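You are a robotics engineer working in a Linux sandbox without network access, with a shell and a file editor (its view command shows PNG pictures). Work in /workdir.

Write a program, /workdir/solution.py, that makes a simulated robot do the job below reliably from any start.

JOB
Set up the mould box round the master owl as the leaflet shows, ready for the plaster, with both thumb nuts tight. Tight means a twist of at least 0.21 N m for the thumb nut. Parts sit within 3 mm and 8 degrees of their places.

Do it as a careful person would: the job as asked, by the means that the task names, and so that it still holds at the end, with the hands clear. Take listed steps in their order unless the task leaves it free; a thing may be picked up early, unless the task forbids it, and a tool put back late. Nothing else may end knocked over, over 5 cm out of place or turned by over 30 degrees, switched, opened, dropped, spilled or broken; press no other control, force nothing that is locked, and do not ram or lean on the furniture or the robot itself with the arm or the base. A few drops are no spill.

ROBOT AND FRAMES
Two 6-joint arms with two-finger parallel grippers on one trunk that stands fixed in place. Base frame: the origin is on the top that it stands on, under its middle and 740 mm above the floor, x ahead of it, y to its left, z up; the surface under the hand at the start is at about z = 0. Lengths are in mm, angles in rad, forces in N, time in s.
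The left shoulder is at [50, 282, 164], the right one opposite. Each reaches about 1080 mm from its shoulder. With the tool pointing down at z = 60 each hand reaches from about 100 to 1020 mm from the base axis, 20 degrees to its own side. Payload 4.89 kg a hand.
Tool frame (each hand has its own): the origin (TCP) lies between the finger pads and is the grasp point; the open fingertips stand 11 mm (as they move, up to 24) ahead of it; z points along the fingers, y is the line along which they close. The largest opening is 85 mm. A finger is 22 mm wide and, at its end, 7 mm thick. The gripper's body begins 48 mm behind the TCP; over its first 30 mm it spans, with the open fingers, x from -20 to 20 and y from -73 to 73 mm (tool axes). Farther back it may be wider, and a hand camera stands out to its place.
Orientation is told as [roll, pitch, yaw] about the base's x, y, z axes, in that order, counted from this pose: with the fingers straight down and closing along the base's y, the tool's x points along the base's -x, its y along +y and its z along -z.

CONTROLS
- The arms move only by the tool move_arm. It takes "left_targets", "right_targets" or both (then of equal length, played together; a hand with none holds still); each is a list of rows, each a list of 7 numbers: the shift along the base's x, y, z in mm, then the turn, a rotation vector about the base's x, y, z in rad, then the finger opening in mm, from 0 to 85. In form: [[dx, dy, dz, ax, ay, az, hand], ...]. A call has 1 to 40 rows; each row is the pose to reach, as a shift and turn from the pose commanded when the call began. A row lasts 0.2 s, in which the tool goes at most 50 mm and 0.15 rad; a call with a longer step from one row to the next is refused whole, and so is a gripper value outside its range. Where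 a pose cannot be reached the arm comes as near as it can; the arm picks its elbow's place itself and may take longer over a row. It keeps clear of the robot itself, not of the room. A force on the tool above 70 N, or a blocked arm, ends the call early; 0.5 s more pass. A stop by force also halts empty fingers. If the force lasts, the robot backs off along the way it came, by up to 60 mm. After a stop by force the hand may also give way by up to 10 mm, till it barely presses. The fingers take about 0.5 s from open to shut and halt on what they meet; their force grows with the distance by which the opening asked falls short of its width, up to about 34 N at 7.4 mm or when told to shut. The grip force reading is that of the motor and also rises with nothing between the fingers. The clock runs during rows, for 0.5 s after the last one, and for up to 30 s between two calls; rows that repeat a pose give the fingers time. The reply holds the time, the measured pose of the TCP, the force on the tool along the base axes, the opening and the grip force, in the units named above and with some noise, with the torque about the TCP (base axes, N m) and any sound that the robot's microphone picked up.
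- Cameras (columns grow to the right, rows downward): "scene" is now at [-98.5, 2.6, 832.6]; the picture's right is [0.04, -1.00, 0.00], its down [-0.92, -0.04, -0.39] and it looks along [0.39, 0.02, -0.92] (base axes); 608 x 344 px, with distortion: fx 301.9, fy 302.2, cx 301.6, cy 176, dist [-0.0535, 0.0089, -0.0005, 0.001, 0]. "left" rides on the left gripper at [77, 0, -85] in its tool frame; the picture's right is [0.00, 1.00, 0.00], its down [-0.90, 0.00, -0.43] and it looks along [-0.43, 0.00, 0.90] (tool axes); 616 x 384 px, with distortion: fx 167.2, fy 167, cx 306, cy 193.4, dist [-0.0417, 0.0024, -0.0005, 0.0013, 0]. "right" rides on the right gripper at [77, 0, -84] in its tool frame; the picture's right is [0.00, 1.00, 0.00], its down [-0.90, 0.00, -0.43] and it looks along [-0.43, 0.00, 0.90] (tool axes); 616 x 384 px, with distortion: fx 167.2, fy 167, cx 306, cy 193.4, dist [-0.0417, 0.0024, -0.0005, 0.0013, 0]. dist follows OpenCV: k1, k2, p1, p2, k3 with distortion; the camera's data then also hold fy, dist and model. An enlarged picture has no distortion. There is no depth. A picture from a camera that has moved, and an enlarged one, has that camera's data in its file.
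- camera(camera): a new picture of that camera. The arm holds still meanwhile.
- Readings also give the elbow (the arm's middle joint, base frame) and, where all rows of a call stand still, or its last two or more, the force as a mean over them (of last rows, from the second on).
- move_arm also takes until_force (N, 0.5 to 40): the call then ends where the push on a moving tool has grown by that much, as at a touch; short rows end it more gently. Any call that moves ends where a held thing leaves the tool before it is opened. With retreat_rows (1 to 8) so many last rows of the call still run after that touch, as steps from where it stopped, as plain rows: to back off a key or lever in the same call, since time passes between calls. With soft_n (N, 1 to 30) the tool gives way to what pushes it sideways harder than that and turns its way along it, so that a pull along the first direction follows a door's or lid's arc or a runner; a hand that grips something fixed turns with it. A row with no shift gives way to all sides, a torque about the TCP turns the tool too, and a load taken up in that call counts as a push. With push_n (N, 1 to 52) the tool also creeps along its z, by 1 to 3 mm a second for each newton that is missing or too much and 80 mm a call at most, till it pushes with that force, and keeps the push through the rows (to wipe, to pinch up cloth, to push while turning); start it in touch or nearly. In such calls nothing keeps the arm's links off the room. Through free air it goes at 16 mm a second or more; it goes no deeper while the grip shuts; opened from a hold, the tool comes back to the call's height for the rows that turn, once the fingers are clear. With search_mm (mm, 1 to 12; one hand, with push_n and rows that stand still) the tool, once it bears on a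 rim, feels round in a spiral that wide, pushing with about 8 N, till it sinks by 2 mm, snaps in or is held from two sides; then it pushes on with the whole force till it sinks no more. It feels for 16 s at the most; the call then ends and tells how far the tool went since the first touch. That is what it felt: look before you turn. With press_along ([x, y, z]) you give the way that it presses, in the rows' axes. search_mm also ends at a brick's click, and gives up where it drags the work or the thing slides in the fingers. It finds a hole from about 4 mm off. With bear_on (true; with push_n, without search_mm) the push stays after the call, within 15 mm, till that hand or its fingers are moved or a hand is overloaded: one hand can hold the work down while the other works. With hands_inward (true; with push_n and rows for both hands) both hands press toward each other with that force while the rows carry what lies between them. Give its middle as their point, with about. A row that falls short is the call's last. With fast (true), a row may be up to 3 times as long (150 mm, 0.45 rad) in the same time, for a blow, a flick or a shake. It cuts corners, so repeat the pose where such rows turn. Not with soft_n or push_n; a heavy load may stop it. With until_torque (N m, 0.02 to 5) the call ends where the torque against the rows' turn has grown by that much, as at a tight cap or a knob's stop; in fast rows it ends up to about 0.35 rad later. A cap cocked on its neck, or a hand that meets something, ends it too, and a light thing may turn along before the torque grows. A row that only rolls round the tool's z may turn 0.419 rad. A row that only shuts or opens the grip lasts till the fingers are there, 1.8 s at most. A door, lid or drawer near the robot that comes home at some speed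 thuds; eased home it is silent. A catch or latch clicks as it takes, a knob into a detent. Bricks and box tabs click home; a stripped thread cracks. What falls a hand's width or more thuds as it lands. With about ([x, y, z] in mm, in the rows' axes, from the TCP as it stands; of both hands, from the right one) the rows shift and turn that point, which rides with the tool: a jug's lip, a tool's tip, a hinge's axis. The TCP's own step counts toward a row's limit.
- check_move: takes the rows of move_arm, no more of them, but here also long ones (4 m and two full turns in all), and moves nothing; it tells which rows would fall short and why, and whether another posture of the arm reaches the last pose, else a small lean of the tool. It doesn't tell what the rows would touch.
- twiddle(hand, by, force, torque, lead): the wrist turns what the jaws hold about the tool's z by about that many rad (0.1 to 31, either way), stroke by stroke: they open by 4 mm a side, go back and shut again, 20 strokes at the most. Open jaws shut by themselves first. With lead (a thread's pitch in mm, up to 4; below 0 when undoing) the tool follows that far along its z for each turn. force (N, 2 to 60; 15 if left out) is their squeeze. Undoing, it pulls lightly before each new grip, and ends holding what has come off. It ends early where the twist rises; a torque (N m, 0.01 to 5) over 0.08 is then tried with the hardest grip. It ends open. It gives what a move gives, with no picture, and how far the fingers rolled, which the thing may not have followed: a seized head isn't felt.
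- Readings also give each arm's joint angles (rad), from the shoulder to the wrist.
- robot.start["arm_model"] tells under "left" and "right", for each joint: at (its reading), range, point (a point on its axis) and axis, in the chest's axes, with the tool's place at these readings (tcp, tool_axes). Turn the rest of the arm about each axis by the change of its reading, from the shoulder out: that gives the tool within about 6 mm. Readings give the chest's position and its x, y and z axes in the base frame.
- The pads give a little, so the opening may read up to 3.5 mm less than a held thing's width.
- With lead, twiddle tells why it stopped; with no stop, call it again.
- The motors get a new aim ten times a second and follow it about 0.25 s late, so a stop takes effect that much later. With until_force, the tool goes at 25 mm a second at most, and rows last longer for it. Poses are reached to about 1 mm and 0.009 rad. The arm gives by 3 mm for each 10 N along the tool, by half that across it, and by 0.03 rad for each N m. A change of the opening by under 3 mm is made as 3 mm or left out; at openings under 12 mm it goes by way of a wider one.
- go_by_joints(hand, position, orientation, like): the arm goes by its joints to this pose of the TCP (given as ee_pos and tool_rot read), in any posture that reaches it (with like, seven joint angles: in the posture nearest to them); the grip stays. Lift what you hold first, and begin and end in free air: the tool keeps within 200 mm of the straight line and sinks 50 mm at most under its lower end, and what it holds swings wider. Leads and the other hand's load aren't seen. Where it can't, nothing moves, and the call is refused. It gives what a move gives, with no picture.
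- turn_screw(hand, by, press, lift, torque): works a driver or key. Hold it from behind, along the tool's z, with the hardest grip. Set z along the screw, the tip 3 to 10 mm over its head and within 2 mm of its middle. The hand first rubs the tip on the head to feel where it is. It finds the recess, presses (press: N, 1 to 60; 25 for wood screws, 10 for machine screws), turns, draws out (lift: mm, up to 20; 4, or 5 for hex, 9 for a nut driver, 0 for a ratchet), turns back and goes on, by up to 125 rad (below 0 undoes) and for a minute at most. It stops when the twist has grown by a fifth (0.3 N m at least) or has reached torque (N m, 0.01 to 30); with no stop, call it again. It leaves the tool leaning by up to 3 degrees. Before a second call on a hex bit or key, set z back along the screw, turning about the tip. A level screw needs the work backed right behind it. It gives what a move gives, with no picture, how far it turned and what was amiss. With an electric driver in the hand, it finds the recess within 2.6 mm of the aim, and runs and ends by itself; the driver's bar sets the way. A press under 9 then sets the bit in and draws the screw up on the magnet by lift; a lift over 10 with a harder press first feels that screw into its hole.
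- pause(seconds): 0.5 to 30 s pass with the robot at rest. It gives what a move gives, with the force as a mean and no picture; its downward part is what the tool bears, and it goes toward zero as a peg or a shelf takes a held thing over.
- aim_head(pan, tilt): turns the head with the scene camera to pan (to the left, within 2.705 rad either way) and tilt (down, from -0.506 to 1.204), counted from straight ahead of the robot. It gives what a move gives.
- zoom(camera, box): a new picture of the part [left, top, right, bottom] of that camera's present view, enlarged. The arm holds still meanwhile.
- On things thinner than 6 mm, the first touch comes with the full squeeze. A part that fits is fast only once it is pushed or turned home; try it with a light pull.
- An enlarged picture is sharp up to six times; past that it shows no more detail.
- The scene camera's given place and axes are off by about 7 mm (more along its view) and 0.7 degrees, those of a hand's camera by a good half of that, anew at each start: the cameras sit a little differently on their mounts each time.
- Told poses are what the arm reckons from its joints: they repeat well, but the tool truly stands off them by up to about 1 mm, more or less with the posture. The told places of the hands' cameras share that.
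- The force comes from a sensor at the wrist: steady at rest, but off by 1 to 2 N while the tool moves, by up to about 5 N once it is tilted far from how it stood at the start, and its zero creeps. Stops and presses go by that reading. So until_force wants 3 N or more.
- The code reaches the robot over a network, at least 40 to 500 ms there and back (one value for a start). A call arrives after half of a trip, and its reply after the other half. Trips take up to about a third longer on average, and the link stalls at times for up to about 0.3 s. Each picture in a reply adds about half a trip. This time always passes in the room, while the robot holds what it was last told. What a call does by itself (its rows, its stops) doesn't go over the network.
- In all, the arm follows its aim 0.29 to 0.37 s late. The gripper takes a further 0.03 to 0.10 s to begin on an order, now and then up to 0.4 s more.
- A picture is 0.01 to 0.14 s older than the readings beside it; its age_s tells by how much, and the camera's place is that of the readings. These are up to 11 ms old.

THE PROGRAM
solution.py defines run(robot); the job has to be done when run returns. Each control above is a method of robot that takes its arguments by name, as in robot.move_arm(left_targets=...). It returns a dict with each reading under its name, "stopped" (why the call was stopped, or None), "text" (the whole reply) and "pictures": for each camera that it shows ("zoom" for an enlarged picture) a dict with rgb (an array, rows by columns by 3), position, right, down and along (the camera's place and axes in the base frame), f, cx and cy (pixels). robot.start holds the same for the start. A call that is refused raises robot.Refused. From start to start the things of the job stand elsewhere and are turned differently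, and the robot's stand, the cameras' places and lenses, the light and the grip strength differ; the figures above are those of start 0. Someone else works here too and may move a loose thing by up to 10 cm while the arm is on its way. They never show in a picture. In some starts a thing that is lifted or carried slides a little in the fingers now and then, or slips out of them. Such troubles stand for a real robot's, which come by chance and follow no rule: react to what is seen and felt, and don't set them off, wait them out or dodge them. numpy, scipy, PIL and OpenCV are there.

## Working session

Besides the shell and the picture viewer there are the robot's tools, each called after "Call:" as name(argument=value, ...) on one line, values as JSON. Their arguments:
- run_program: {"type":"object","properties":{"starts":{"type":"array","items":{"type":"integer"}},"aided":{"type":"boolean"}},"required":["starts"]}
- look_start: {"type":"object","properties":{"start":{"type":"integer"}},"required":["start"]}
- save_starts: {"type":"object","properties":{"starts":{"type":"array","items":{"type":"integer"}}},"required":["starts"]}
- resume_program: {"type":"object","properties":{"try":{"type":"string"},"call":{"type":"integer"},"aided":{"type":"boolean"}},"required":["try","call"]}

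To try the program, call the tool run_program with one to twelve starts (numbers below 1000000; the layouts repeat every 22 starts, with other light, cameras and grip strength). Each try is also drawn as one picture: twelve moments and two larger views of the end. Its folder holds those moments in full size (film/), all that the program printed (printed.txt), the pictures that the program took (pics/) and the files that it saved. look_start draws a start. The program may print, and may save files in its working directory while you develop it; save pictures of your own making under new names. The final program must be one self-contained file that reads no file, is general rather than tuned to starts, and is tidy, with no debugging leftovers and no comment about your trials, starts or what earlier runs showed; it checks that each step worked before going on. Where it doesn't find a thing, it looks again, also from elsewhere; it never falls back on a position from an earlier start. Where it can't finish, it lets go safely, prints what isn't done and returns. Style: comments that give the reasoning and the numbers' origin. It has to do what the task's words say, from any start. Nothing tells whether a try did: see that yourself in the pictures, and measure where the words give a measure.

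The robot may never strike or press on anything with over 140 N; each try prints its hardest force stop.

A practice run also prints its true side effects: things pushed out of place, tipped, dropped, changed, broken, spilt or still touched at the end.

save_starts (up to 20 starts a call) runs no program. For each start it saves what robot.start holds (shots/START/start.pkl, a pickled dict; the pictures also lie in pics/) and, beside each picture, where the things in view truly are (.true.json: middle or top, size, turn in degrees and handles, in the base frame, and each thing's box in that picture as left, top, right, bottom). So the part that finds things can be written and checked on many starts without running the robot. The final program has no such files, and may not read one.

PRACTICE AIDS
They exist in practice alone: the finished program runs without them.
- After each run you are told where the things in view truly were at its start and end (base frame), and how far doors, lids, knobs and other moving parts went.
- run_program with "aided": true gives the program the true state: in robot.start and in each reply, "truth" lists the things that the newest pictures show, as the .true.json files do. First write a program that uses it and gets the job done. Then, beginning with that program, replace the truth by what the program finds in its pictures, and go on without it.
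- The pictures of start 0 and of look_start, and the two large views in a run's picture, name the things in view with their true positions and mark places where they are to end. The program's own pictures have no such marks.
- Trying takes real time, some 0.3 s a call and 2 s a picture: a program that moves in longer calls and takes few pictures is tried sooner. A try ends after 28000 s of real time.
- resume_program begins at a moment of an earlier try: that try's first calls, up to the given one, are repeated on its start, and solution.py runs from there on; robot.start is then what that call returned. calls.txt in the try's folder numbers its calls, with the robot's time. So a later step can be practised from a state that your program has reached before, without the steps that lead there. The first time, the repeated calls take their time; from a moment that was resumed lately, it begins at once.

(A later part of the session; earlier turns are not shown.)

```bash
cd /workdir/dev; cat h_look.py
```

```text
# ----------------------------------------------------------------------------
# Looking: the table, the cameras' errors, the search for things, and close looks.
# ----------------------------------------------------------------------------

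def around(thing, margin):
    """Points that frame a thing with a margin."""
    return (apply(thing.T, thing.kind.shape.points[::5])[:, None] + CUBE * (margin, margin, 1)).reshape(-1, 3)


def levelled(T):
    return flat(T[0, 3], T[1, 3], yaw_of(T))


class Looker(Rig):
    CELL = 10.0     # the table is mapped in cells this wide, to know where no camera has looked yet

    def __init__(self, robot):
        super().__init__(robot)
        self.parts = parts_in_order()
        self.leaflet, self.base, self.rack, self.block = (Thing(kind) for kind in (LEAFLET, BASE, RACK, BLOCK))
        self.things = [self.leaflet, self.base, self.rack, self.block] + self.parts
        boards = [part for part in self.parts if part.kind in (LONG_BOARD, SHORT_BOARD)]
        for board, slot in zip(boards, RACK_SLOTS):
            board.host, board.berth = self.rack, slot
        self.set_table((-110, -660), (780, 700))       # as far as the arms could reach on it
        self.walls = []

    def set_table(self, low, high):
        """The table stands in a corner, with walls along its far and its left edge."""
        self.table = np.array([low[:2], high[:2]], float)
        self.walls = [box((high[0], 2000), (-2000, 2000), (-800, 2000)),
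                      box((-2000, 2000), (high[1], 2000), (-800, 2000))]

    def table_corners(self):
        return brick(*self.table.T, (0, 0))

    def occluders(self, but=None):
        return [(thing.kind.shape, thing.T) for thing in self.things if thing.T is not None and thing is not but]

    def bare_table(self, view, but=None):
        """The pixels that show the table, or something on it that is not known yet."""
        ground = view.on_level(np.indices(view.size[::-1])[::-1].transpose(1, 2, 0), 0)[..., :2]
        free = ((ground > self.table[0]) & (ground < self.table[1] + 15)).all(2) & ~view.blocked
        for shape, T in self.occluders(but):
            if view.inside(view.project(apply(T, shape.points[::20])), -30).any():
                body = view.outline([apply(T, piece) for piece in shape.pieces])
                free &= ~grown(body, min(2 * view.pixels_per_mm(T[:3, 3]), 12))
        return free

    def first_look(self):
        """Finds the table's edges and the base, and from the base the scene camera's height and tilt."""
        self.call("aim_head", pan=0.0, tilt=1.17)       # nearly as far down as the head goes
        self.scene_lens = self.call("camera", camera="scene")["pictures"]["scene"]
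        reach = self.table_corners()
        for attempt in range(4):
            view = self.scene_view(reach)
            colours = Colours(view, ~view.blocked)
            # The table is the largest plain patch of its colour; the floor is like it, but patterned.
            plain = (np.hypot(colours.red, colours.yellow) < 0.06) & ~view.blocked
            _, labels, stats, _ = cv2.connectedComponentsWithStats((~grown(~plain, 4)).astype(np.uint8))
            pixels = np.argwhere(grown(labels == 1 + stats[1:, 4].argmax(), 4))[::5, ::-1]
            self.set_table(*np.percentile(view.on_level(pixels, 0), (0.03, 99.97), axis=0))
            for _, _, T in spot([BASE], 1, view, colours, self.bare_table(view), (), level=(10, 0.015, 0.015)):
                self.base.T = levelled(T)
                self.scene_error = self.base.T @ inv(T)
                view.T = self.scene_error @ view.T
                self.set_table(*np.percentile(view.on_level(pixels, 0), (0.03, 99.97), axis=0))
                self.forget_cover()
                return self.survey(view)
            for arm in self.arms.values():
                parks = self.parking(arm)
                self.reach(arm, parks[2 * attempt % len(parks)])
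        raise Trouble("the base is nowhere to be seen")

    def forget_cover(self):
        x, y = (np.arange(low + 15, high - 15, self.CELL) for low, high in self.table.T)
        self.cells = np.stack(np.meshgrid(x, y, [0.0], indexing="ij"), -1)[:, :, 0]
        self.unseen = np.ones(self.cells.shape[:2], bool)

    def missing(self):
        return [thing for thing in self.things if thing.T is None]

    def survey(self, view):
        """Looks for all missing things in a view, the large ones first."""
        free = self.bare_table(view)
        colours = Colours(view, free)
        for kinds in ([LEAFLET], [BASE], [RACK], [SHORT_BOARD], CLAYS, [PLUG], [BLOCK], [CLAW], [STUD], [OWL],
                      [LONG_BOARD], [NUT]):
            wanted = [thing for thing in self.missing() if thing.kind in kinds and not thing.host]
            riders = self.riders(wanted[0]) if wanted else []
            sought = [loaded(wanted[0], riders)] if riders else kinds
            for _, kind, T in spot(sought, len(wanted), view, colours, free, self.occluders()):
                if thing := next((thing for thing in wanted if thing.T is None and (riders or thing.kind is kind)), None):
                    self.place(thing, T)
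        clear = ~grown(~free, min(10 * view.pixels_per_mm(view.on_level(view.size / 2, 0)), 25))
        self.unseen &= ~view.at(clear, self.cells.reshape(-1, 3)).reshape(self.unseen.shape)

    def search(self, wanted, near=None, anew=False):
        """Looks until the wanted things are found: round the point `near`, then with the scene
        camera, then with the hands at each patch of the table that no camera has shown yet."""
        def done():
            return all(thing.T is not None for thing in wanted)

        if anew:
            self.forget_cover()
        if near is not None:
            self.look_at(near)
        if not done():
            self.park_both()
            self.survey(self.scene_view(self.table_corners()))
        for _ in range(14):
            if done():
                return
            balls = np.c_[self.cells.reshape(-1, 3) + 8 * UP, np.zeros(self.unseen.size)][:, None]
            feet = [link for hand in SIDE for link in capsules(hand, np.zeros(6))[:1]]
            gaps = np.minimum.reduce([boxes.gap(balls) for boxes in self.obstacles()] + [link_gap(balls, feet)])
            patches = cv2.GaussianBlur((self.unseen & (gaps > 14).reshape(self.unseen.shape)).astype(float), (0, 0), 2)
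            if patches.max() < 0.25:
                break
            # The nearer to where a thing was last seen, or else to the base, the likelier.
            likely = self.base.T[:3, 3] if wanted[0].last_place is None else wanted[0].last_place
            away = np.linalg.norm(self.cells - likely, axis=2)
            target = self.cells.reshape(-1, 3)[((patches > 0.2) * patches * np.exp(-away / 250)).argmax()]
            self.look_at(target)
            self.unseen &= np.linalg.norm(self.cells - target, axis=2) > 35
        if not done():
            raise Trouble("not found: " + ", ".join(thing.kind.name for thing in wanted if thing.T is None))

    def posture(self, arm, q, balls, merit, squeeze=0.0):
        """Of rows of postures q (n, k, 6), the one of most merit for which the other arm can
        make room. Returns (merit, its index, the other arm's posture) or None."""
        other, best = self.other(arm), None
        parks = self.parking(other)
        # A park costs more the less handy it is, and the present one costs nothing.
        costs = [0 if np.abs(park - other.q).max() < 0.03 else 0.5 + 0.2 * i for i, park in enumerate(parks)]
        for i in np.argsort(-merit)[:12]:
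            if merit[i] == -np.inf or (best and merit[i] < best[0]):
                break
            for j in np.argsort(costs):
                if self.apart(arm, q[i], balls, parks[j]).min() > -squeeze:
                    best = max(best or (-np.inf,), (merit[i] - costs[j], i, parks[j]), key=lambda b: b[0])
                    break
        return best

    def lookout(self, arm, tools, target):
        """Of these tool poses, the handiest from which the camera has a free sight of the target."""
        q = joints_for(arm.hand, tools)
        q = q[~np.isnan(q).any(1)]
        if not len(q):
            return None
        obstacles, balls = self.obstacles(), arm.balls()
        safe = (self.clearance(arm.hand, q, balls, obstacles) > (3, TRAVEL_MARGIN, TRAVEL_HEIGHT)).all(1)
        merit = (np.minimum(self.sight_gap(arm, q, target, obstacles), 30) / 10 - self.effort(arm, q)
                 - self.ill_luck(arm, tool_poses(arm.hand, q), 90))
        best = self.posture(arm, q[:, None], balls, np.where(safe, merit, -np.inf))
        return best and (best[0], arm, q[best[1]], best[2])

    def sight_gap(self, arm, q, target, obstacles):
        """How far the line from the hand's camera to a point passes by everything else."""
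        eyes = (tool_poses(arm.hand, q) @ arm.camera)[:, None, :3, 3]
        line = target + 25 * UP + (eyes - target - 25 * UP) * np.linspace(0.05, 0.9, 12)[:, None]
        line = np.concatenate([line, np.zeros((*line.shape[:2], 1))], 2)
        other = self.other(arm)
        links_ = capsules(arm.hand, q)[:4] + capsules(other.hand, other.q)[:3]
        return np.minimum.reduce([boxes.gap(line) for boxes in obstacles] + [link_gap(line, links_)])

    def ill_luck(self, arm, tools, radius):
        """A cost for each tool pose: high if something went wrong at one like it, low if just near it."""
        return np.array([sum(6 if angle(T, tool) < 0.2 else 1 for who, T in self.mishaps
                             if who is arm and distance(T, tool) < radius) for tool in tools])

    @staticmethod
    def effort(arm, q):
        return np.linalg.norm((q - arm.q) * LEVERS, axis=1) / 500

    def look_from_above(self, target, heights):
        """Takes whichever hand sees a point best to one of these heights over it; returns that arm."""
        # The camera looks 25 degrees past the fingers, and they hide what is beyond 40.
        tools = [flat(*target[:2], yaw, target[2]) @ pose((77 - back * height, 0, height)) @ TOOL_DOWN
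                 for yaw in np.arange(12) * PI / 6 for height in heights for back in (0.1, 0.65)]
        choices = [choice for arm in self.arms.values() if (choice := self.lookout(arm, tools, target))]
        if not choices:
            raise Trouble("no hand can look there")
        _, arm, q, park = max(choices, key=lambda choice: choice[0])
        self.go(arm, q, park)
        return arm

    def look_at(self, target):
        """Surveys the table round a point, if a hand can get to see it."""
        with contextlib.suppress(Trouble):
            self.survey(self.hand_view(self.look_from_above(target, (180, 280)), ring(*target, 190)))

    def calibrate(self, arm):
        """Measures how the hand's camera really sits. The hand turns on the spot over the base,
        which shows the tool's axis in the camera's frame; a step aside shows the turn about it."""
        x, y = np.clip(self.base.T[0, 3], 240, 380), self.base.T[1, 3]
        middle, sights = flat(x, y, 0, 230), []
        roll = joints_for(arm.hand, middle @ TOOL_DOWN)[0, 5]
        turns = [np.sign(arm.q[5] + 1e-9) * turn for turn in (2.36, 0.79, -0.79, -2.36)]
        for aside, turn in [(0, turn) for turn in turns] + [(-110 * SIDE[arm.hand], turns[-1] / 3)]:
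            tool = shifted(middle, (0, aside, 0)) @ TOOL_DOWN @ flat(0, 0, turn - roll)
            if choice := self.lookout(arm, [tool], self.base.T[:3, 3]):
                self.go(*choice[1:])
                view = self.hand_view(arm, around(self.base, 30))
                free = self.bare_table(view, self.base)
                for _, _, T in spot([BASE], 1, view, Colours(view, free), free, (), level=(8, 0.02, 0.02)):
                    T, _ = fit(BASE.shape, T, view, (9, 9, 9, 0.05, 0.05, 0.05), 1.5, self.occluders(self.base))
                    sights.append((view.T @ inv(arm.mount), view.T, T))
        if len(sights) < 3:
            raise Trouble(f"the {arm.hand} hand did not see the base")
        # The painted owl tells the base's ends apart; most views decide.
        ends = [flat(0, 0, PI * (angle(T, self.base.T) > PI / 2)) for _, _, T in sights]
        flip = flat(0, 0, PI * (np.mean([end[0, 0] for end in ends]) < 0))
        start = levelled(sights[0][2] @ ends[0] @ flip)
        probes = brick((-100, 100), (-60, 60), (PLATE_TOP, BOX_TOP))
        seen = [(told, apply(inv(used) @ T @ end @ flip, probes)) for (told, used, T), end in zip(sights, ends)]

        def unknowns(p):
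            return pose(p[:3], p[3:6]), start @ pose((*p[6:8], 0), p[8:])

        def misses(p):
            mount, base = unknowns(p)
            # The mount's errors are told as 4 mm and 0.007 rad; the views agree to about 0.3 mm.
            return np.r_[np.ravel([apply(told @ mount, points) - apply(base, probes) for told, points in seen]),
                         p[:3] / 8, p[3:6] / 0.01, p[8:10] / 0.002]

        result = least_squares(misses, np.zeros(11), x_scale="jac")
        if np.abs(result.fun[:-8]).max() > 2.5:
            raise Trouble("the views of the base do not agree")
        arm.mount, base = unknowns(result.x)
        return levelled(base), flip

    def align_scene(self, base, flip):
        """Moves the scene camera, and all that it found, to agree with a hand's view of the base."""
        change = base @ inv(self.base.T @ flip)
        self.scene_error = change @ self.scene_error
        for thing in self.placed():
            thing.T = change @ thing.T
        self.base.T = base
        # Each wall is taken at its place beside the work.
        edges = apply(change, [(self.table[0, 0], 0, 0), (200, self.table[0, 1], 0),
                               (self.table[1, 0], 0, 0), (200, self.table[1, 1], 0)])
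        self.set_table(np.diag(edges[:2]), np.diag(edges[2:]))

    def sight(self, arm, thing):
        """Measures a thing's pose from close by; where it is not there, its pose becomes unknown."""
        view = self.hand_view(arm, around(thing, 22))
        kind, others = thing.kind, self.occluders(thing)
        on_table = abs(thing.T[2, 3]) < 1 and tilt_of(thing.T) < 0.01
        guesses = [thing.T @ flat(x, y) for y in (0, 4, -4, 8, -8) for x in (0, 5, -5)]
        doubt = (3, 3, *LEVEL, 0.1) if on_table else (3, 3, 0.3, 0.01, 0.003, 0.03)
        T, edges = best_fit(kind.shape, guesses[:1] if on_table else guesses, view, doubt, 2.5, others, thing.T)
        if on_table and edges < 0.85:
            free = self.bare_table(view, thing)
            if found := [T for _, _, T in spot([kind], 2, view, Colours(view, free), free, others)]:
                T, edges = min(found, key=lambda T: distance(T, thing.T)), 1.0
        host = thing.host
        if edges > 0.6:
            thing.T = T
        elif host and self.find_again(host) > 8:
            return
        else:
            self.lose(thing)

    def find_again(self, host):
        """Looks whether the base or the rack has been moved; returns by how much."""
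        before = host.T
        self.lose(host)
        try:
            self.search([host], anew=True)
        finally:
            found = before if host.T is None else host.T
            # Under its load the base looks much the same from both ends; nobody turns it round.
            found = found @ flat(0, 0, PI * (host is self.base and angle(found, before) > PI / 2))
            self.place(host, found)
        return np.abs(apply(found, host.kind.shape.cloud) - apply(before, host.kind.shape.cloud)).max()

    def sight_base(self, arm):
        """Measures the base anew, as this hand sees it from here."""
        view = self.hand_view(arm, around(self.base, 6))
        start = levelled(self.base.T)
        guesses = [start @ flat(x, y) for x in (0, 5, -5) for y in (0, 5, -5)]
        T, edges = best_fit(BASE.shape, guesses, view, (3, 3, 0.7, 0.002, 0.002, 0.02), 2.5, self.occluders(self.base))
        if edges < 0.55:
            self.mishaps.append((arm, arm.tool))
            self.withdraw()
            self.find_again(self.base)
            raise Trouble("the base was not seen where it had been")
        self.place(self.base, T)

    def sight_held(self, arm):
        """Measures how the part sits in the hand. The pads fix it sideways, but it may slide or swivel."""
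        part = arm.held
        view = self.hand_view(arm, around(part, 8))
        slips = [pose()] + [pose((x, 0, z), (0, swivel, 0))
                            for z in (0, 4, 8) for x in (0, 4, -4) for swivel in (0, 0.15, -0.15)][1:]
        T, edges = best_fit(part.kind.shape, [arm.tool @ slip @ arm.grip for slip in slips], view,
                            (1.5, 0.5, 0.6, 0.005, 0.025, 0.1 if part.kind is NUT else 0.012), 2.5, (), arm.tool)
        if edges < 0.4:
            raise Trouble(f"the {part.kind.name} cannot be made out in the hand")
        arm.grip, part.T = inv(arm.tool) @ T, T
```

```bash
cd /workdir/dev; cat i_job.py; cat z_debug.py
```

```text
# ----------------------------------------------------------------------------
# Planning: which hand takes a part, how, and where it can set it down.
# ----------------------------------------------------------------------------

HOVER = 70.0            # from this far back along the tool a part lies in the middle of the picture
LEANS = (0.0, 0.26, 0.52, 0.78, 1.0)
SQUEEZES = (0.0, 5.0)   # where nothing else will do, the wide margins are cut by this much
RELEASE = 7.0           # the fingers open by this much to let go
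TWIST = 0.3             # N m: the 0.21 that is asked for, plus three times the sensor's noise


class Grasp:
    """A way to hold a part. `tool` is the tool's pose in the part's frame."""

    def __init__(self, x, y, tip, width, turn, flip, lean):
        self.width, self.lean, self.point = width, abs(lean), np.array([x, y])
        # A leaning finger, 22 mm wide, is raised until its lower corner is where its tip would be.
        self.tool = (flat(x, y, turn + flip, tip + 11 * abs(np.sin(lean))) @ TOOL_DOWN
                     @ pose(turn=(0, lean, 0)) @ pose((0, 0, -tip_reach(width))))


# index: which of the offered poses; q: the joints at the start of its approach; park: the other arm's.
Stance = namedtuple("Stance", "merit index tool q park")
Pick = namedtuple("Pick", "merit arm grasp opening stance to_seat")


class Planner(Looker):
    def seat_of(self, part):
        return self.base.T @ part.seat

    def stance(self, arm, tools, backs, opening, part, squeeze):
        """The best of these tool poses to work at, each come to from `backs` away, or None."""
        shares = (0, 0.12, 0.3, 0.6, 1)
        q = joints_for(arm.hand, [shifted(T, back * share) for T, back in zip(tools, backs) for share in shares])
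        q = q.reshape(len(tools), len(shares), 6)
        index = np.nonzero(np.ptp(q[..., 5], axis=1) < 1)[0]        # also drops those out of reach
        if not len(index):
            return None
        q, balls, obstacles = q[index], hand_balls(opening), self.obstacles(part)
        spare = self.clearance(arm.hand, q.reshape(-1, 6), balls, obstacles).reshape(len(q), -1, 3).min(1)
        # Room for the fingers counts most; then room for the arm, a free sight and a short way.
        merit = (np.minimum(spare[:, 1], 8) + np.minimum(spare[:, 0], 20) / 5 - self.effort(arm, q[:, -1])
                 + np.minimum(self.sight_gap(arm, q[:, -1], tools[0][:3, 3] - 15 * UP, obstacles), 10) / 4
                 - 8 * np.maximum(np.abs(q[:, 0, 5]) - 2.5, 0) - self.ill_luck(arm, np.array(tools)[index], 45))
        fits = (spare > (-squeeze, 0.8, 0.5)).all(1)
        best = self.posture(arm, q, balls, np.where(fits, merit, -np.inf), squeeze)
        return best and Stance(best[0], index[best[1]], tools[index[best[1]]], q[best[1], -1], best[2])

    def set_down_stance(self, arm, part, targets, tool, width, height, squeeze):
        """The stance for lowering a part by `height` to one of the targets, with the tool at `tool` in its frame."""
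        return self.stance(arm, [T @ tool for T in targets], [height * UP] * len(targets),
                           width + RELEASE, part, squeeze)

    def release_poses(self, part):
        return [shifted(self.seat_of(part), part.kind.drop * UP) @ alike for alike in part.kind.alike]

    def seating_stance(self, arm, part, tool, width, squeeze):
        return self.set_down_stance(arm, part, self.release_poses(part), tool, width, part.kind.entry + 25, squeeze)

    def best_pick(self, part, T, to_seat, squeeze):
        """The best way to pick up a part that lies at T, with a grasp that can seat it or with any."""
        kind, picks = part.kind, []
        for lean in LEANS:
            if (to_seat and lean > kind.lean) or any(pick.merit > 20 for pick in picks):
                break
            grasps = [Grasp(x, y, tip if to_seat else min(tip, 3), width, turn, flip, way * lean)
                      for x, y, tip, width, turn in kind.grips
                      for flip in ((0, PI) if kind.period != ROUND else (0,)) for way in ((1, -1) if lean else (1,))]
            for arm, grasp in itertools.product(self.arms.values(), grasps):
                end = self.seating_stance(arm, part, grasp.tool, grasp.width, squeeze) if to_seat else Stance(14, 0, 0, 0, 0)
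                tools = [T @ alike @ grasp.tool for alike in kind.alike]
                for play in (16, 9) if end else ():
                    opening = grasp.width + play
                    if kind.shape.gap(carried(grasp.tool[None], hand_balls(opening))[0]) < 0.8:
                        continue
                    if start := self.stance(arm, tools, [-HOVER * tool[:3, 2] for tool in tools], opening, part, squeeze):
                        # A part swivels less when it is held upright and near its middle.
                        swivel = 8 * lean + np.linalg.norm(grasp.point - kind.shape.middle[:2]) / 20
                        merit = start.merit + end.merit - swivel + (play - 16) / 2
                        picks.append(Pick(merit, arm, grasp, opening, start, to_seat))
        return max(picks, key=lambda pick: pick.merit, default=None)

    def plan(self, part):
        """A pick for the seat or, if there is none, one to move the part to a better place."""
        for squeeze, to_seat in itertools.product(SQUEEZES, (True, False)):
            if pick := self.best_pick(part, part.T, to_seat, squeeze):
                return pick
        raise Trouble(f"no hand can get at the {part.kind.name}")

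    def free_place(self, arm):
        """The nearest free place on the table where the held part can be set down and then
        be picked up for its seat, with the stance for it."""
        part = arm.held
        cells = self.cells[::3, ::3].reshape(-1, 3)
        # The hands work freely from about 260 mm off the arms' feet and 160 mm off the mast.
        cells = cells[(np.linalg.norm(np.abs(cells[:, :2]) - np.abs(ARM_FOOT[:2]), axis=1) > 260)
                      & (np.linalg.norm(cells, axis=1) > 160) & (np.abs(cells[:, 1]) < 450) & (cells[:, 0] > 50)]
        centred = flat(*-part.kind.shape.middle[:2])
        poses = np.array([[flat(x, y, yaw) @ centred for yaw in np.arange(12) * PI / 6] for x, y, _ in cells])
        balls = carried(poses.reshape(-1, 4, 4), part.kind.balls)
        gaps = np.minimum(*(boxes.gap(balls) for boxes in self.obstacles())).reshape(len(cells), -1)
        costs = np.linalg.norm(cells - part.T[:3, 3], axis=1) - 12 * np.minimum(gaps.max(1), 45)
        for i in np.argsort(costs)[:40]:
            targets = poses[i][gaps[i] > max(min(gaps[i].max(), 45) - 10, 8)]
            stance = self.set_down_stance(arm, part, targets, inv(arm.grip), arm.gripped, 50, 0) if len(targets) else None
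            if stance and any(self.best_pick(part, targets[stance.index], True, squeeze) for squeeze in SQUEEZES):
                return targets[stance.index], stance
        raise Trouble(f"there is no free place for the {part.kind.name}")


# ----------------------------------------------------------------------------
# The job: taking each part, seating it and checking it.
# ----------------------------------------------------------------------------

# Where a part is tried, counted from its seat: the arm's joints move in steps, which scatters
# the hand by 0.4 mm, sight errs by as much again, and the fits have about 0.8 mm of play.
PECKS = [(0, 0), (0, 0)] + [(r * np.cos(t), r * np.sin(t)) for r in (0.9, 1.7) for t in np.arange(7) * 6 * PI / 7]


class Job(Planner):
    def take_stance(self, arm, stance, opening=None):
        self.mishaps.append((arm, stance.tool))
        self.go(arm, stance.q, stance.park, opening, then=[stance.tool])
        self.mishaps.pop()

    def back_off(self, arm, way=None):
        self.move(arm, shifted(arm.tool, -HOVER * arm.tool[:3, 2] if way is None else way), step=20)

    def take(self, part):
        """Picks a part up; returns the pick."""
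        sure = False
        for _ in range(6):
            if part.T is None:
                self.search([part], part.last_place, anew=True)
            pick = self.plan(part)
            arm, tool, expected = pick.arm, pick.stance.tool, part.T
            self.take_stance(arm, pick.stance, pick.opening)
            if sure:
                break
            self.sight(arm, part)
            sure = part.T is not None and distance(part.T, expected) < 10
        else:
            raise Trouble(f"the {part.kind.name} does not stay put")
        self.line(arm, tool, until_force=5)
        if distance(arm.tool, tool) > 2.5:
            self.mishaps.append((arm, tool))
            raise Trouble(f"the hand did not get down to the {part.kind.name}")
        self.set_fingers(arm, 0)
        if not -PAD_GIVE < arm.width - pick.grasp.width < 2.5:
            width = arm.width
            self.set_fingers(arm, pick.opening)
            raise Trouble(f"the fingers closed to {width} mm on the {part.kind.name}")
        # The pads have centred the part and turned it square to them.
        grip = shifted(inv(tool) @ part.T, (inv(arm.tool) @ tool)[:3, 3] * (1, 0, 1))
        if part.kind is NUT and part.T[2, 3] > BOX_TOP:
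            self.unscrew(arm)
        arm.held, arm.grip, arm.gripped, part.host = part, grip, pick.grasp.width, None
        self.back_off(arm)
        return pick

    def let_go(self, arm):
        arm.held = None
        self.set_fingers(arm, arm.gripped + RELEASE)

    def put_aside(self, arm):
        target, stance = self.free_place(arm)
        self.take_stance(arm, stance)
        self.sight_held(arm)
        self.move(arm, shifted(target, 12 * UP) @ inv(arm.grip))
        self.line(arm, shifted(target, -3 * UP) @ inv(arm.grip), step=2.5, until_force=3)
        if arm.held.T[2, 3] - target[2, 3] > 4:
            raise Trouble(f"something lies where the {arm.held.kind.name} was to be put")
        arm.held.T = target
        self.let_go(arm)
        self.back_off(arm)

    def line_up(self, arm):
        """Brings the held part to just above its guides, going by sight; returns its seat."""
        part, kind = arm.held, arm.held.kind
        for height in (kind.entry + 7, kind.entry + 3):
            self.sight_base(arm)
            self.sight_held(arm)
            seat = kind.like(self.seat_of(part), part.T)
            self.move(arm, shifted(seat, height * UP) @ inv(arm.grip))
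        return seat

    def insert(self, arm):
        """Lowers the held part into its seat. Where it bears on a rim it is lifted and tried
        a little to one side; rubbing it round instead would drag the loose boards over."""
        part, kind = arm.held, arm.held.kind
        home = shifted(self.line_up(arm), kind.drop * UP)
        for i, (x, y) in enumerate(PECKS):
            if i:
                self.line(arm, home @ flat(x, y, 0, part.T[2, 3] - home[2, 3] + 3) @ inv(arm.grip))
            self.line(arm, home @ flat(x, y, 0, 0 if kind is OWL else -2.5) @ inv(arm.grip), step=2.5, until_force=5)
            if part.T[2, 3] - home[2, 3] < 2.5:
                return
        raise Trouble(f"the {kind.name} does not go in")

    def seat(self, arm):
        part = arm.held
        for squeeze in SQUEEZES:
            if stance := self.seating_stance(arm, part, inv(arm.grip), arm.gripped, squeeze):
                break
        else:
            return self.put_aside(arm)
        self.take_stance(arm, stance)
        self.insert(arm)
        if part.kind is NUT:
            self.tighten(arm)
        else:
            self.let_go(arm)
            part.T = shifted(part.T, -part.kind.drop * UP)
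        self.back_off(arm, 50 * UP)
        self.check(arm, part)

    def tighten(self, arm):
        """Runs the nut down until it has twice in a row stood the twist asked for. The hand ends open."""
        part, arm.held, stands = arm.held, None, 0
        lowest = arm.tool[2, 3] - NUT.drop - 3      # any lower, and the nut has not followed the fingers
        for _ in range(7):                          # a call makes two and a half of the six turns
            reply = self.call("twiddle", hand=arm.hand, by=31, lead=PITCH, torque=TWIST)
            part.T, arm.opening = arm.tool @ arm.grip, arm.width
            stands = stands + 1 if "torque asked" in reply["text"] else 0
            if stands == 2:
                return
            if arm.tool[2, 3] < lowest:
                break
        raise Trouble("the thumb nut does not get tight")

    def unscrew(self, arm):
        """Takes a nut off its thread for a fresh start. The hand ends shut once the nut is free."""
        width = arm.width
        for _ in range(5):
            self.call("twiddle", hand=arm.hand, by=-31, lead=-PITCH, force=30)
            if arm.width < width + 3:
                return
        arm.opening = arm.width
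        raise Trouble("the thumb nut does not come off")

    def sits(self, arm, part):
        """Whether the part is seen in its seat; None if too little of it is seen to tell."""
        view = self.hand_view(arm, around(part, 6))
        seat = part.kind.like(self.seat_of(part), part.T)
        spin = 0.1 if part.kind is NUT else 0.03
        T, edges = best_fit(part.kind.shape, [seat, part.T, seat @ flat(0, 0, 2 * spin)], view,
                            (1.5, 1.5, 1.0, 0.03, 0.03, spin), 2.5, self.occluders(part), seat)
        if edges < 0.4:
            return None
        part.T, part.berth, seat = T, inv(self.base.T) @ T, part.kind.like(seat, T)
        # A little under the 3 mm and 8 degrees that are allowed, since sight errs too.
        return distance(T, seat) < 2.4 and angle(T, seat) < 0.11

    def look_over(self, part):
        """Takes a hand to where it sees a part on the base from elsewhere; returns that arm."""
        self.mishaps += [(arm, arm.tool) for arm in self.arms.values()]
        arm = self.look_from_above(apply(part.T, part.kind.shape.middle), (120, 160))
        self.sight_base(arm)
        return arm

    def check(self, arm, part):
        self.sight_base(arm)
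        if not (self.sits(arm, part) or self.sits(self.look_over(part), part)):
            raise Trouble(f"the {part.kind.name} is not in its place")
        part.host = self.base

    def holder(self):
        return next((arm for arm in self.arms.values() if arm.held), None)

    def assemble(self, part):
        """Seats a part. After every third failure it is set down and taken afresh."""
        failures = 0
        for attempt in range(14):
            try:
                if failures:
                    self.withdraw()
                arm, to_seat = self.holder(), failures % 3 != 2
                if not arm:
                    _, arm, *_, to_seat = self.take(part)
                (self.seat if to_seat else self.put_aside)(arm)
                if part.done:
                    return
            except Trouble as trouble:
                print(f"Trying again: {trouble}.")
                failures += 1
                if failures > 3 or "not found" in str(trouble): raise
        raise Trouble(f"the {part.kind.name} could not be seated")

    def prepare(self):
        self.first_look()
        for i, arm in enumerate(self.arms.values()):
            base, flip = retried(self.calibrate, arm)
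            if i == 0:
                self.align_scene(base, flip)
            if self.missing():
                self.survey(self.scene_view(self.table_corners()))
        if self.missing():
            retried(self.search, self.parts)

    def finish(self):
        """Sets down whatever is still held, on a free place or else right where it is, and parks."""
        for step in (self.withdraw, self.set_down, self.lower, self.withdraw, self.park_both):
            with contextlib.suppress(Trouble):
                step()

    def set_down(self):
        if arm := self.holder():
            self.put_aside(arm)

    def lower(self):
        if arm := self.holder():
            self.line(arm, shifted(arm.tool, -arm.held.T[2, 3] * UP), until_force=4)
            self.let_go(arm)

    def run(self):
        try:
            self.prepare()
            for part in self.parts:
                if not part.done:
                    self.assemble(part)
        except Trouble as trouble:
            print(f"Stopped: {trouble}.")
        finally:
            self.finish()
        left = [part.kind.name for part in self.parts if not part.done]
        print(f"Not in place: {', '.join(left)}." if left else "The mould box is set up, with both thumb nuts tight.")


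def retried(step, *arguments):
    for _ in range(2):
        try:
            return step(*arguments)
        except Trouble as trouble:
            print(f"Trying again: {trouble}.")
    return step(*arguments)


def run(robot):
    Job(robot).run()

# ---- development only ----
import pickle, time, traceback, os
from PIL import Image
np.set_printoptions(precision=2, suppress=True, linewidth=170)
DBG = dict(n=0, calls=0, t=0.0, job=None, pics=0, edges=0, cpu=0)
def rel(A, B):
    D = inv(A) @ B
    return '(%.2f %.2f %.2f | %.0f %.0f %.0f)' % (*D[:3, 3], *(1000 * turn_of(D)))
def log(*a):
    with open('log.txt', 'a') as f: print('[%d %.0fs]' % (DBG['calls'], DBG['t']), *a, file=f)
def say(*a): log(*a); print('[%d]' % DBG['calls'], *a, flush=True)
class Spy:
    def __init__(self, robot): self.robot, self.start, self.Refused = robot, robot.start, robot.Refused
    def __getattr__(self, control): return lambda **k: call(self.robot, control, **k)
_rig_init = Rig.__init__
def rig_init(self, robot): _rig_init(self, Spy(robot)); DBG['job'] = self
Rig.__init__ = rig_init
def call(robot, control, **k):
    try: r = getattr(robot, control)(**k)
    except robot.Refused as e: log('REFUSED', control, e); raise
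    finally: DBG['calls'] += 1
    DBG['t'] = r.get('time', DBG['t']); DBG['reply'] = r
    opts = {a: b for a, b in k.items() if 'targets' not in a}
    if control == 'check_move':
        if 'every row' not in r['text']: log('CHECK_MOVE', len(next(iter(k.values()))), r['text'][:250])
    elif control not in ('zoom', 'camera', 'aim_head'):
        hand = k.get('hand') or ('left' if 'left_targets' in k else 'right')
        extra = [l for l in r['text'].split('\n') if not l.startswith(('left_', 'right_', 'time', 'chest', 'head')) and 'joints allow' not in l and l.strip()]
        if opts or r['stopped'] or extra:
            log('    ', control, opts, 'z %.2f' % r[hand + '_ee_pos'][2], 'F', r[hand + '_force'], 'M', r[hand + '_ft_torque'], 'w', r[hand + '_grip_width'], '|', ' / '.join(extra).replace('; the commanded pose', '#').split('#')[0].replace('the force on the tool changed by as much as was asked', 'TOUCH')[:400])
    return r
def wrap(cls, name, after=None, before=None):
    f = getattr(cls, name, None)
    if f is None: return
    def g(self, *a, **k):
        s = before(self, *a, **k) if before else None
        t = time.process_time(); r = None
        try:
            r = f(self, *a, **k); return r
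        finally:
            DBG['cpu'] = time.process_time() - t
            if after:
                try: after(self, s, r, *a, **k)
                except Exception as e: log('debug hook', name, repr(e))
    setattr(cls, name, g)
def snap(self, name, things, view=None):
    view = view or DBG['view']; im = view.rgb.copy(); DBG['pics'] += 1
    im[view.blocked] = im[view.blocked] * 0.8 + (0, 0, 40)
    for t in things:
        if t.T is not None:
            for u in view.project(apply(t.T, visible_edges(t.kind.shape, t.T, view, self.occluders(t))[0])):
                cv2.circle(im, tuple(int(x * 8) for x in u), 5, (255, 0, 255), -1, cv2.LINE_AA, 3)
    n = 'd%03d_%s' % (DBG['calls'], name.replace(' ', '_'))
    Image.fromarray(im).save(n + '.jpg', quality=85)
    if view.size[0] < 700:
        pickle.dump(dict(png=cv2.imencode('.jpg', view.rgb[..., ::-1], [cv2.IMWRITE_JPEG_QUALITY, 97])[1], T=view.T, f=view.f, centre=view.centre, blocked=np.packbits(view.blocked), things=[(t.kind.name, t.T) for t in self.things], before=DBG.get('before'),
                     focus=[self.things.index(t) for t in things], arms={h: (a.tool, a.q, a.width, a.grip) for h, a in self.arms.items()}), open(n + '.pkl', 'wb'))
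def keep(self, s, r, *a, **k): DBG['view'] = r; DBG['before'] = [t.T for t in self.things]
wrap(Rig, 'hand_view', keep); wrap(Rig, 'scene_view', keep)
_best_fit = best_fit
def best_fit(*a, **k):
    r = _best_fit(*a, **k); DBG['edges'] = r[1]; return r
_spot = spot
def spot(*a, **k):
    r = _spot(*a, **k); DBG['edges'] = r[0][0] if r else 0; return r
_lsq = least_squares
def least_squares(*a, **k):
    r = _lsq(*a, **k); log('calib', r.x[:3], 1000 * r.x[3:6], 'tilt', 1000 * r.x[8:10], 'rms %.2f max %.2f n %d' % (r.fun[:-8].std(), np.abs(r.fun[:-8]).max(), len(r.fun) // 24)); return r
def a_survey(self, s, r, view):
    new = [t for t in s if t.T is not None]
    log('survey %.1fs' % DBG['cpu'], 'found', [(t.kind.name, *t.T[:2, 3].round().astype(int).tolist()) for t in new] if len(new) < 6 else len(new), 'missing', [t.kind.name for t in self.missing()]); snap(self, 'survey', new)
wrap(Looker, 'survey', a_survey, lambda self, v: self.missing())
wrap(Looker, 'look_at', None, lambda self, t: log('look_at', t))
wrap(Looker, 'align_scene', lambda self, s, r, *a: log('table', self.table.ravel(), 'base', self.base.T[:2, 3], np.degrees(yaw_of(self.base.T)).round(1)))
def a_sight(self, s, r, arm, t):
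    log('  sight', t.kind.name, 'LOST' if t.T is None else rel(s, t.T), 'q %.2f' % DBG['edges']); snap(self, 'sight_' + t.kind.name, [t])
wrap(Looker, 'sight', a_sight, lambda self, arm, t: t.T)
def a_base(self, s, r, arm, *a):
    log('  base', rel(s, self.base.T), 'z %.2f e %.2f' % (self.base.T[2, 3], DBG['edges'])); snap(self, 'base', [self.base] + [p for p in self.parts if p.done])
wrap(Looker, 'sight_base', a_base, lambda self, arm, *a: self.base.T)
def off_seat(self, part): return rel(part.kind.like(self.seat_of(part), part.T), part.T)
def a_held(self, s, r, arm, *a):
    D = arm.grip @ inv(s[0]); log('  held', rel(pose(), D), 'e %.2f' % DBG['edges'], 'w', arm.width, 'off seat', off_seat(self, s[1])); snap(self, 'held_' + s[1].kind.name, [s[1]])
wrap(Looker, 'sight_held', a_held, lambda self, arm, *a: (arm.grip, arm.held))
wrap(Planner, 'plan', lambda self, s, r, part, *a: log('plan %.1fs' % DBG['cpu'], self.parts.index(part), part.kind.name, part.T[:3, 3].round(), r and (r.arm.hand, 'lean', r.grasp.lean, 'open', r.opening, 'park', r.stance.park[[0, 2]].tolist(), 'seat' if r.to_seat else 'ASIDE')))
wrap(Planner, 'free_place', lambda self, s, r, arm: log('free place %.1fs' % DBG['cpu'], r and r[0][:3, 3]))
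wrap(Job, 'line_up', lambda self, s, r, arm: log('  lined up', off_seat(self, arm.held)))
wrap(Rig, 'route', lambda self, s, r, *a: (r is None or len(r) not in (2, 4) or DBG['cpu'] > 1.5) and log('route', r and len(r), '%.1fs' % DBG['cpu']))
wrap(Rig, 'set_fingers', lambda self, s, r, arm, o: o < arm.width - 3 and log('  grip', arm.width, DBG['reply'][arm.hand + '_gripper_force'], DBG['reply'][arm.hand + '_force']))
wrap(Job, 'insert', lambda self, s, r, arm: log('  PECKS', (DBG['calls'] - DBG['lined'] + 1) // 2))
wrap(Job, 'line_up', lambda self, s, r, arm: DBG.update(lined=DBG['calls']))
wrap(Job, 'let_go', None, lambda self, arm, *a: log('  let go at', off_seat(self, arm.held)))
def a_check(self, s, r, arm, part):
    log('CHECK', self.parts.index(part), part.kind.name, r, part.T is not None and off_seat(self, part), 'e %.2f' % DBG['edges']); snap(self, 'check_' + part.kind.name, [part])
wrap(Job, 'sits', a_check)
_T = Trouble.__init__
def _init(self, *a): _T(self, *a); log('TROUBLE', *a)
Trouble.__init__ = _init
KINDS = [*CLAYS, OWL, PLUG, STUD, LONG_BOARD, SHORT_BOARD, CLAW, NUT, BASE, BLOCK, RACK, LEAFLET]
def save_state(self, part, *a, **k):
    if any(arm.held for arm in self.arms.values()): return
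    plain = lambda o, skip: {k: v for k, v in vars(o).items() if k not in skip}
    pickle.dump(dict(calls=DBG['calls'], job=plain(self, ('robot', 'arms', 'things', 'parts', 'leaflet', 'base', 'rack', 'block', 'mishaps')), arms={h: plain(a, ()) for h, a in self.arms.items()},
                     things=[dict(plain(t, ('kind', 'seat')), host=t.host and self.things.index(t.host)) for t in self.things]), open('state_%03d.pkl' % DBG['calls'], 'wb'))
wrap(Job, 'take', None, save_state)
RESUME = None
def resume():
    S = pickle.load(open(RESUME, 'rb')); DBG['calls'] = S['calls']
    def prepare(self):
        vars(self).update(S['job'])
        for h, a in self.arms.items(): vars(a).update(S['arms'][h]); a.read(self.robot.start)
        for t, v in zip(self.things, S['things']): vars(t).update(v, host=v['host'] and self.things[v['host']])
    Job.prepare = prepare
    return S
_run = run
def run(robot):
    if RESUME:
        S = resume(); robot.start['pictures'] = dict(scene=S['job']['scene_lens'], **{h: a['lens'] for h, a in S['arms'].items()})
    try: _run(robot)
    except BaseException: log(traceback.format_exc()); say(traceback.format_exc().strip().split('\n')[-1])
    say('END %.0f s' % DBG['t'], ''.join('x' if p.done else '.' for p in DBG['job'].parts))
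```

```bash
cd /workdir/dev; cat a_geom.py b_arm.py
```

```text
import contextlib
import itertools
from collections import namedtuple

import cv2
import numpy as np
from scipy.optimize import least_squares
from scipy.spatial import ConvexHull
from scipy.spatial.transform import Rotation

# ----------------------------------------------------------------------------
# Poses: 4 x 4 matrices, mm and rad.
# ----------------------------------------------------------------------------

PI = np.pi
UP = np.array([0.0, 0.0, 1.0])
TOOL_DOWN = np.diag([-1.0, 1.0, -1.0, 1.0])     # the tool's axes at roll = pitch = yaw = 0


def pose(shift=(0, 0, 0), turn=(0, 0, 0)):
    T = np.eye(4)
    T[:3, :3] = cv2.Rodrigues(np.array(turn, float))[0]
    T[:3, 3] = shift
    return T


def flat(x, y, yaw=0.0, z=0.0):
    return pose((x, y, z), (0, 0, yaw))


def inv(T):
    out = np.eye(4)
    out[:3, :3] = T[:3, :3].T
    out[:3, 3] = -T[:3, :3].T @ T[:3, 3]
    return out


def apply(T, points):
    return np.asarray(points, float) @ T[:3, :3].T + T[:3, 3]


def shifted(T, by):
    return pose(by) @ T


def turn_of(T):
    return Rotation.from_matrix(T[:3, :3]).as_rotvec()


def yaw_of(T):
    return np.arctan2(T[1, 0], T[0, 0])


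def tilt_of(T):
    return np.arccos(np.clip(T[2, 2], -1, 1))


def distance(A, B):
    return np.linalg.norm(A[:3, 3] - B[:3, 3])


def angle(A, B):
    return np.linalg.norm(turn_of(inv(A) @ B))


def blend(A, B, share):
    """The pose that lies this share of the straight way from A to B."""
    T = A @ pose(turn=share * turn_of(inv(A) @ B))
    T[:3, 3] = A[:3, 3] + share * (B[:3, 3] - A[:3, 3])
    return T


def unit(v):
    return v / np.maximum(np.linalg.norm(v, axis=-1, keepdims=True), 1e-9)


def box(x, y, z, round_=False):
    """A box from its ranges along the three axes, as (pose of its middle, half sizes, round).
    A round one stands for the upright cylinder in it."""
    ranges = np.array([x, y, z], float)
    return pose(ranges.mean(1)), np.abs(ranges[:, 1] - ranges[:, 0]) / 2, round_


def moved(T, boxes):
    return [(T @ frame, half, round_) for frame, half, round_ in boxes]


CUBE = np.array(list(itertools.product((-1.0, 1.0), repeat=3)))
CAN = np.array([(np.cos(t), np.sin(t), z) for t in np.arange(16) * PI / 8 for z in (-1, 1)])


def corners(frame, half, round_):
    return apply(frame, (CAN if round_ else CUBE) * half)


class Boxes:
    """A set of boxes to keep clear of."""

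    FAR = 60.0      # no margin that is asked for is as wide as this

    def __init__(self, boxes):
        frames = np.array([frame for frame, _, _ in boxes]).reshape(-1, 4, 4)
        self.half = np.array([half for _, half, _ in boxes]).reshape(-1, 3)
        self.round = np.array([round_ for _, _, round_ in boxes], bool)
        self.axes, self.middle = frames[:, :3, :3], frames[:, :3, 3]
        self.extent = np.einsum("bij,bj->bi", np.abs(self.axes), self.half)

    def gap(self, balls):
        """For each row of balls (x, y, z, radius), its least distance to a box; below zero inside one."""
        points, radii = balls[..., :3], balls[..., 3]
        reach = self.extent + self.FAR + radii.max()
        near = ((points.min((0, 1)) < self.middle + reach) & (points.max((0, 1)) > self.middle - reach)).all(1)
        least = np.full(len(balls), self.FAR)
        for i in np.nonzero(near)[0]:
            local = np.abs((points - self.middle[i]) @ self.axes[i])
            x, y, z = np.moveaxis(local - self.half[i], -1, 0)
            across = np.hypot(local[..., 0], local[..., 1]) - self.half[i, 0] if self.round[i] else beyond(x, y)
            least = np.minimum(least, (beyond(across, z) - radii).min(1))
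        return least


def beyond(a, b):
    """The distance from a corner's inside, for a point that lies a and b beyond its two faces."""
    return np.where((a > 0) & (b > 0), np.hypot(a, b), np.maximum(a, b))

# ----------------------------------------------------------------------------
# The arms' kinematics and bodies.
# The link lengths are read off robot.start["arm_model"]; the left arm is the
# mirror image of the right one. Joints: pan, shoulder, elbow, three at the wrist.
# ----------------------------------------------------------------------------

SIDE = {"left": -1.0, "right": 1.0}
ARM_FOOT = np.array([60.0, -420.0, 164.0])      # the right arm's pan axis at shoulder height
UPPER_ARM, FOREARM, WRIST, WRIST_TO_TCP = 425.0, 392.0, 100.0, 242.0
OFFSET = 134.0                                  # the tool's plane lies this far beside the pan axis
# The told joint ranges, each less 0.05 to 0.1 rad. The elbow and the fifth joint
# also stay away from stretched, where rows of tool poses would be ambiguous.
JOINT_LOW = np.array([-2.88, -1.55, 0.30, -1.05, 0.45, -2.98])
JOINT_HIGH = np.array([2.88, 1.85, 2.81, 4.65, 2.69, 2.98])


def links(hand, q):
    """Axes and joint places for rows of joint angles, as of the right arm."""
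    pan, lift, elbow, w1, w2, w3 = np.atleast_2d(q).T[:, :, None]
    ahead = np.hstack([np.cos(pan), np.sin(pan), 0 * pan])
    side = np.hstack([-np.sin(pan), np.cos(pan), 0 * pan])
    upper = np.sin(lift) * ahead + np.cos(lift) * UP
    fore = np.sin(lift + elbow) * ahead + np.cos(lift + elbow) * UP
    axis = np.cos(lift + elbow - w1) * ahead - np.sin(lift + elbow - w1) * UP
    z = np.sin(w2) * np.cross(side, axis) + np.cos(w2) * side
    x = -np.cos(w3) * axis - np.sin(w3) * np.cross(z, axis)
    knee = ARM_FOOT + UPPER_ARM * upper
    wrist = knee + FOREARM * fore
    centre = wrist + OFFSET * side + WRIST * axis
    flip = np.array([1, SIDE[hand], 1])
    parts = dict(side=side, upper=upper, fore=fore, axis=axis, x=x, z=z, knee=knee,
                 wrist=wrist, centre=centre, foot=ARM_FOOT + 0 * knee)
    return {name: value * flip for name, value in parts.items()}


def tool_poses(hand, q):
    k = links(hand, q)
    T = np.tile(np.eye(4), (len(k["z"]), 1, 1))
    T[:, :3, 0], T[:, :3, 1], T[:, :3, 2] = k["x"], np.cross(k["z"], k["x"]), k["z"]
    T[:, :3, 3] = k["centre"] + WRIST_TO_TCP * k["z"]
    return T


def joints_for(hand, poses):
    """Joint angles for tool poses, elbow up; NaN where a pose is out of reach."""
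    T = np.asarray(poses).reshape(-1, 4, 4)
    flip = np.array([1, SIDE[hand], 1])
    x, z = T[:, :3, 0] * flip, T[:, :3, 2] * flip
    centre = T[:, :3, 3] * flip - WRIST_TO_TCP * z - ARM_FOOT
    with np.errstate(invalid="ignore"):
        pan = (np.arctan2(centre[:, 1], centre[:, 0])
               - np.arcsin(OFFSET / np.hypot(centre[:, 0], centre[:, 1])))
        ahead = np.stack([np.cos(pan), np.sin(pan), 0 * pan], 1)
        side = np.cross(UP, ahead)
        axis = unit(np.cross(z, side))
        wrist = centre - WRIST * axis
        out, high = (wrist * ahead).sum(1), wrist[:, 2]
        elbow = np.arccos((out ** 2 + high ** 2 - UPPER_ARM ** 2 - FOREARM ** 2)
                          / (2 * UPPER_ARM * FOREARM))
        lift = np.arctan2(out, high) - np.arctan2(FOREARM * np.sin(elbow),
                                                  UPPER_ARM + FOREARM * np.cos(elbow))
        w1 = lift + elbow - np.arctan2(-axis[:, 2], (axis * ahead).sum(1))
        w2 = np.arccos((z * side).sum(1))
        w3 = np.arctan2((np.cross(x, axis) * z).sum(1), -(axis * x).sum(1))
        q = np.stack([pan, lift, elbow, w1, w2, w3], 1)
        q[~((q >= JOINT_LOW) & (q <= JOINT_HIGH)).all(1)] = np.nan
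    return q


def capsules(hand, q):
    """The arm's links as (name, one end, other end, radius), sized like a UR5e's."""
    k = links(hand, q)
    side, foot, knee, wrist, centre, z = (k[n] for n in ("side", "foot", "knee", "wrist", "centre", "z"))
    return [
        ("foot", foot - 160 * UP, foot - 130 * UP, 75),
        ("column", foot - 100 * UP, foot + 20 * UP, 60),
        ("shoulder", foot + 38 * side, foot + 158 * side, 60),
        ("upper", foot + 138 * side, foot + 138 * side + 400 * k["upper"], 52),
        ("elbow", knee + 27 * side, knee + 147 * side, 58),
        ("fore", knee + 7 * side, wrist + 7 * side, 40),
        ("wrist1", wrist - 13 * side, wrist + 127 * side, 41),
        ("wrist2", centre - 110 * k["axis"], centre + 10 * k["axis"], 41),
        ("wrist3", centre - 20 * z, centre + 112 * z, 41),
    ]


def tip_reach(opening):
    """How far the fingertips stand ahead of the TCP. They swing on 57 mm links; this
    gives the told 11 mm when open and 24 mm when shut, and agrees with touching the table."""
    return np.sqrt(57.15 ** 2 - (opening / 2 - 5.1) ** 2) - 32.3


def hand_boxes(opening):
    """The gripper without its camera, in the tool frame, from the told sizes and from pictures of it."""
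    half, tip = opening / 2, tip_reach(opening)
    boxes = [box((-15, 15), (-38, 38), (-105, -48)),
             box((-38, 38), (-38, 38), (-135, -103)),
             box((-55, -30), (-18, 18), (-122, -82))]
    for s in (-1, 1):
        boxes += [box((-11, 11), (s * half, s * (half + 7.5)), (tip - 38, tip)),
                  box((-7, 7), (s * half, s * (half + 14.5)), (tip - 42, tip - 6)),
                  box((-17, 17), (s * (half + 2), s * (half + 34)), (tip - 66, tip - 42)),
                  box((-19, 19), (s * max(half - 14, 5), s * (62 + opening / 7.7)), (tip - 104, tip - 62))]
    return boxes


def hand_balls(opening):
    """The gripper as balls (x, y, z, radius) in the tool frame, for planning."""
    half, tip = opening / 2, tip_reach(opening)
    balls = [(0, 0, -66, 20), (0, 0, -90, 26), (0, 0, -122, 40), (-41, 0, -102, 25), (82, 0, -100, 21),
             (52, 0, -114, 12)]
    knuckle = np.array([half + 27.5, tip - 52])
    driver = np.array([61 + opening / 21, -67 - opening / 3.9])
    for s in (-1, 1):
        balls += [(x, s * (half + 3.75), tip - z, 4.2) for x in (-7.2, 0, 7.2) for z in (4, 11, 19, 28)]
        balls += [(0, s * (half + 8), tip - z, 7.5) for z in (13, 23, 33)]
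        balls += [(x, s * (half + 11), tip - 46, 9) for x in (-10, 10)]
        balls += [(0, s * 27, -92, 19), (0, s * (half / 2 + 10), tip / 2 - 65, 19)]
        for share in (0, 0.33, 0.67, 1):
            y, z = knuckle + share * (driver - knuckle)
            balls += [(x, s * y, z, 9) for x in (-7, 7)]
    return np.array(balls)


def link_balls(links_):
    """Capsules as rows of balls, at most a radius apart."""
    return np.stack([np.c_[a + share * (b - a), np.full(len(a), radius)] for _, a, b, radius in links_
                     for share in np.linspace(0, 1, int(np.linalg.norm(b[0] - a[0]) / radius) + 2)], 1)


def carried(tools, balls):
    """Balls that ride with the tool, one row of them for each tool pose."""
    points = balls[:, :3] @ tools[:, :3, :3].transpose(0, 2, 1) + tools[:, None, :3, 3]
    return np.concatenate([points, np.broadcast_to(balls[:, 3:], (*points.shape[:2], 1))], 2)


def link_gap(balls, links_):
    """For each row of balls, its least distance to these capsules."""
    least = np.inf
    for _, a, b, radius in links_:
        offset, axis = balls[..., :3] - a[:, None], (b - a)[:, None]
        share = np.clip((offset * axis).sum(2) / (axis * axis).sum(2), 0, 1)
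        gaps = np.linalg.norm(offset - share[..., None] * axis, axis=2) - radius - balls[..., 3]
        least = np.minimum(least, gaps.min(1))
    return least


# The scene camera's mast, from pictures of it: a round foot, a plate and a leaning pole.
MAST = [box((-46, 46), (-46, 46), (0, 45), True), box((-80, 65), (-22, 22), (45, 115))] + moved(
    pose((-9, 0, 110), (0, -0.172, 0)), [box((-20, 20), (-20, 20), z, True) for z in ((0, 330), (330, 780))])
BALL = unit(np.array([v for v in itertools.product((-1.0, 0.0, 1.0), repeat=3) if any(v)])) * 1.1


def robot_pieces(joints, openings, eye, slack):
    """Convex pieces that cover the robot as seen from `eye`. They are grown by 0.8 mm and by
    `slack` times their distance, for the camera's error. Links round the eye itself are left out."""
    def grow(point):
        return 0.8 + slack * np.linalg.norm(point - eye)

    boxes, pieces = MAST[:-1], []           # the pole's top is above or behind every camera's view
    for hand, q in joints.items():
        boxes += moved(tool_poses(hand, q)[0], hand_boxes(openings[hand]))
        for _, a, b, radius in capsules(hand, q):
            if min(np.linalg.norm(a - eye), np.linalg.norm(b - eye)) > 130:
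                pieces.append(np.vstack([end + BALL * (radius + grow(end)) for end in (a, b)]))
    return pieces + [corners(frame, half + grow(frame[:3, 3]), round_) for frame, half, round_ in boxes]
```

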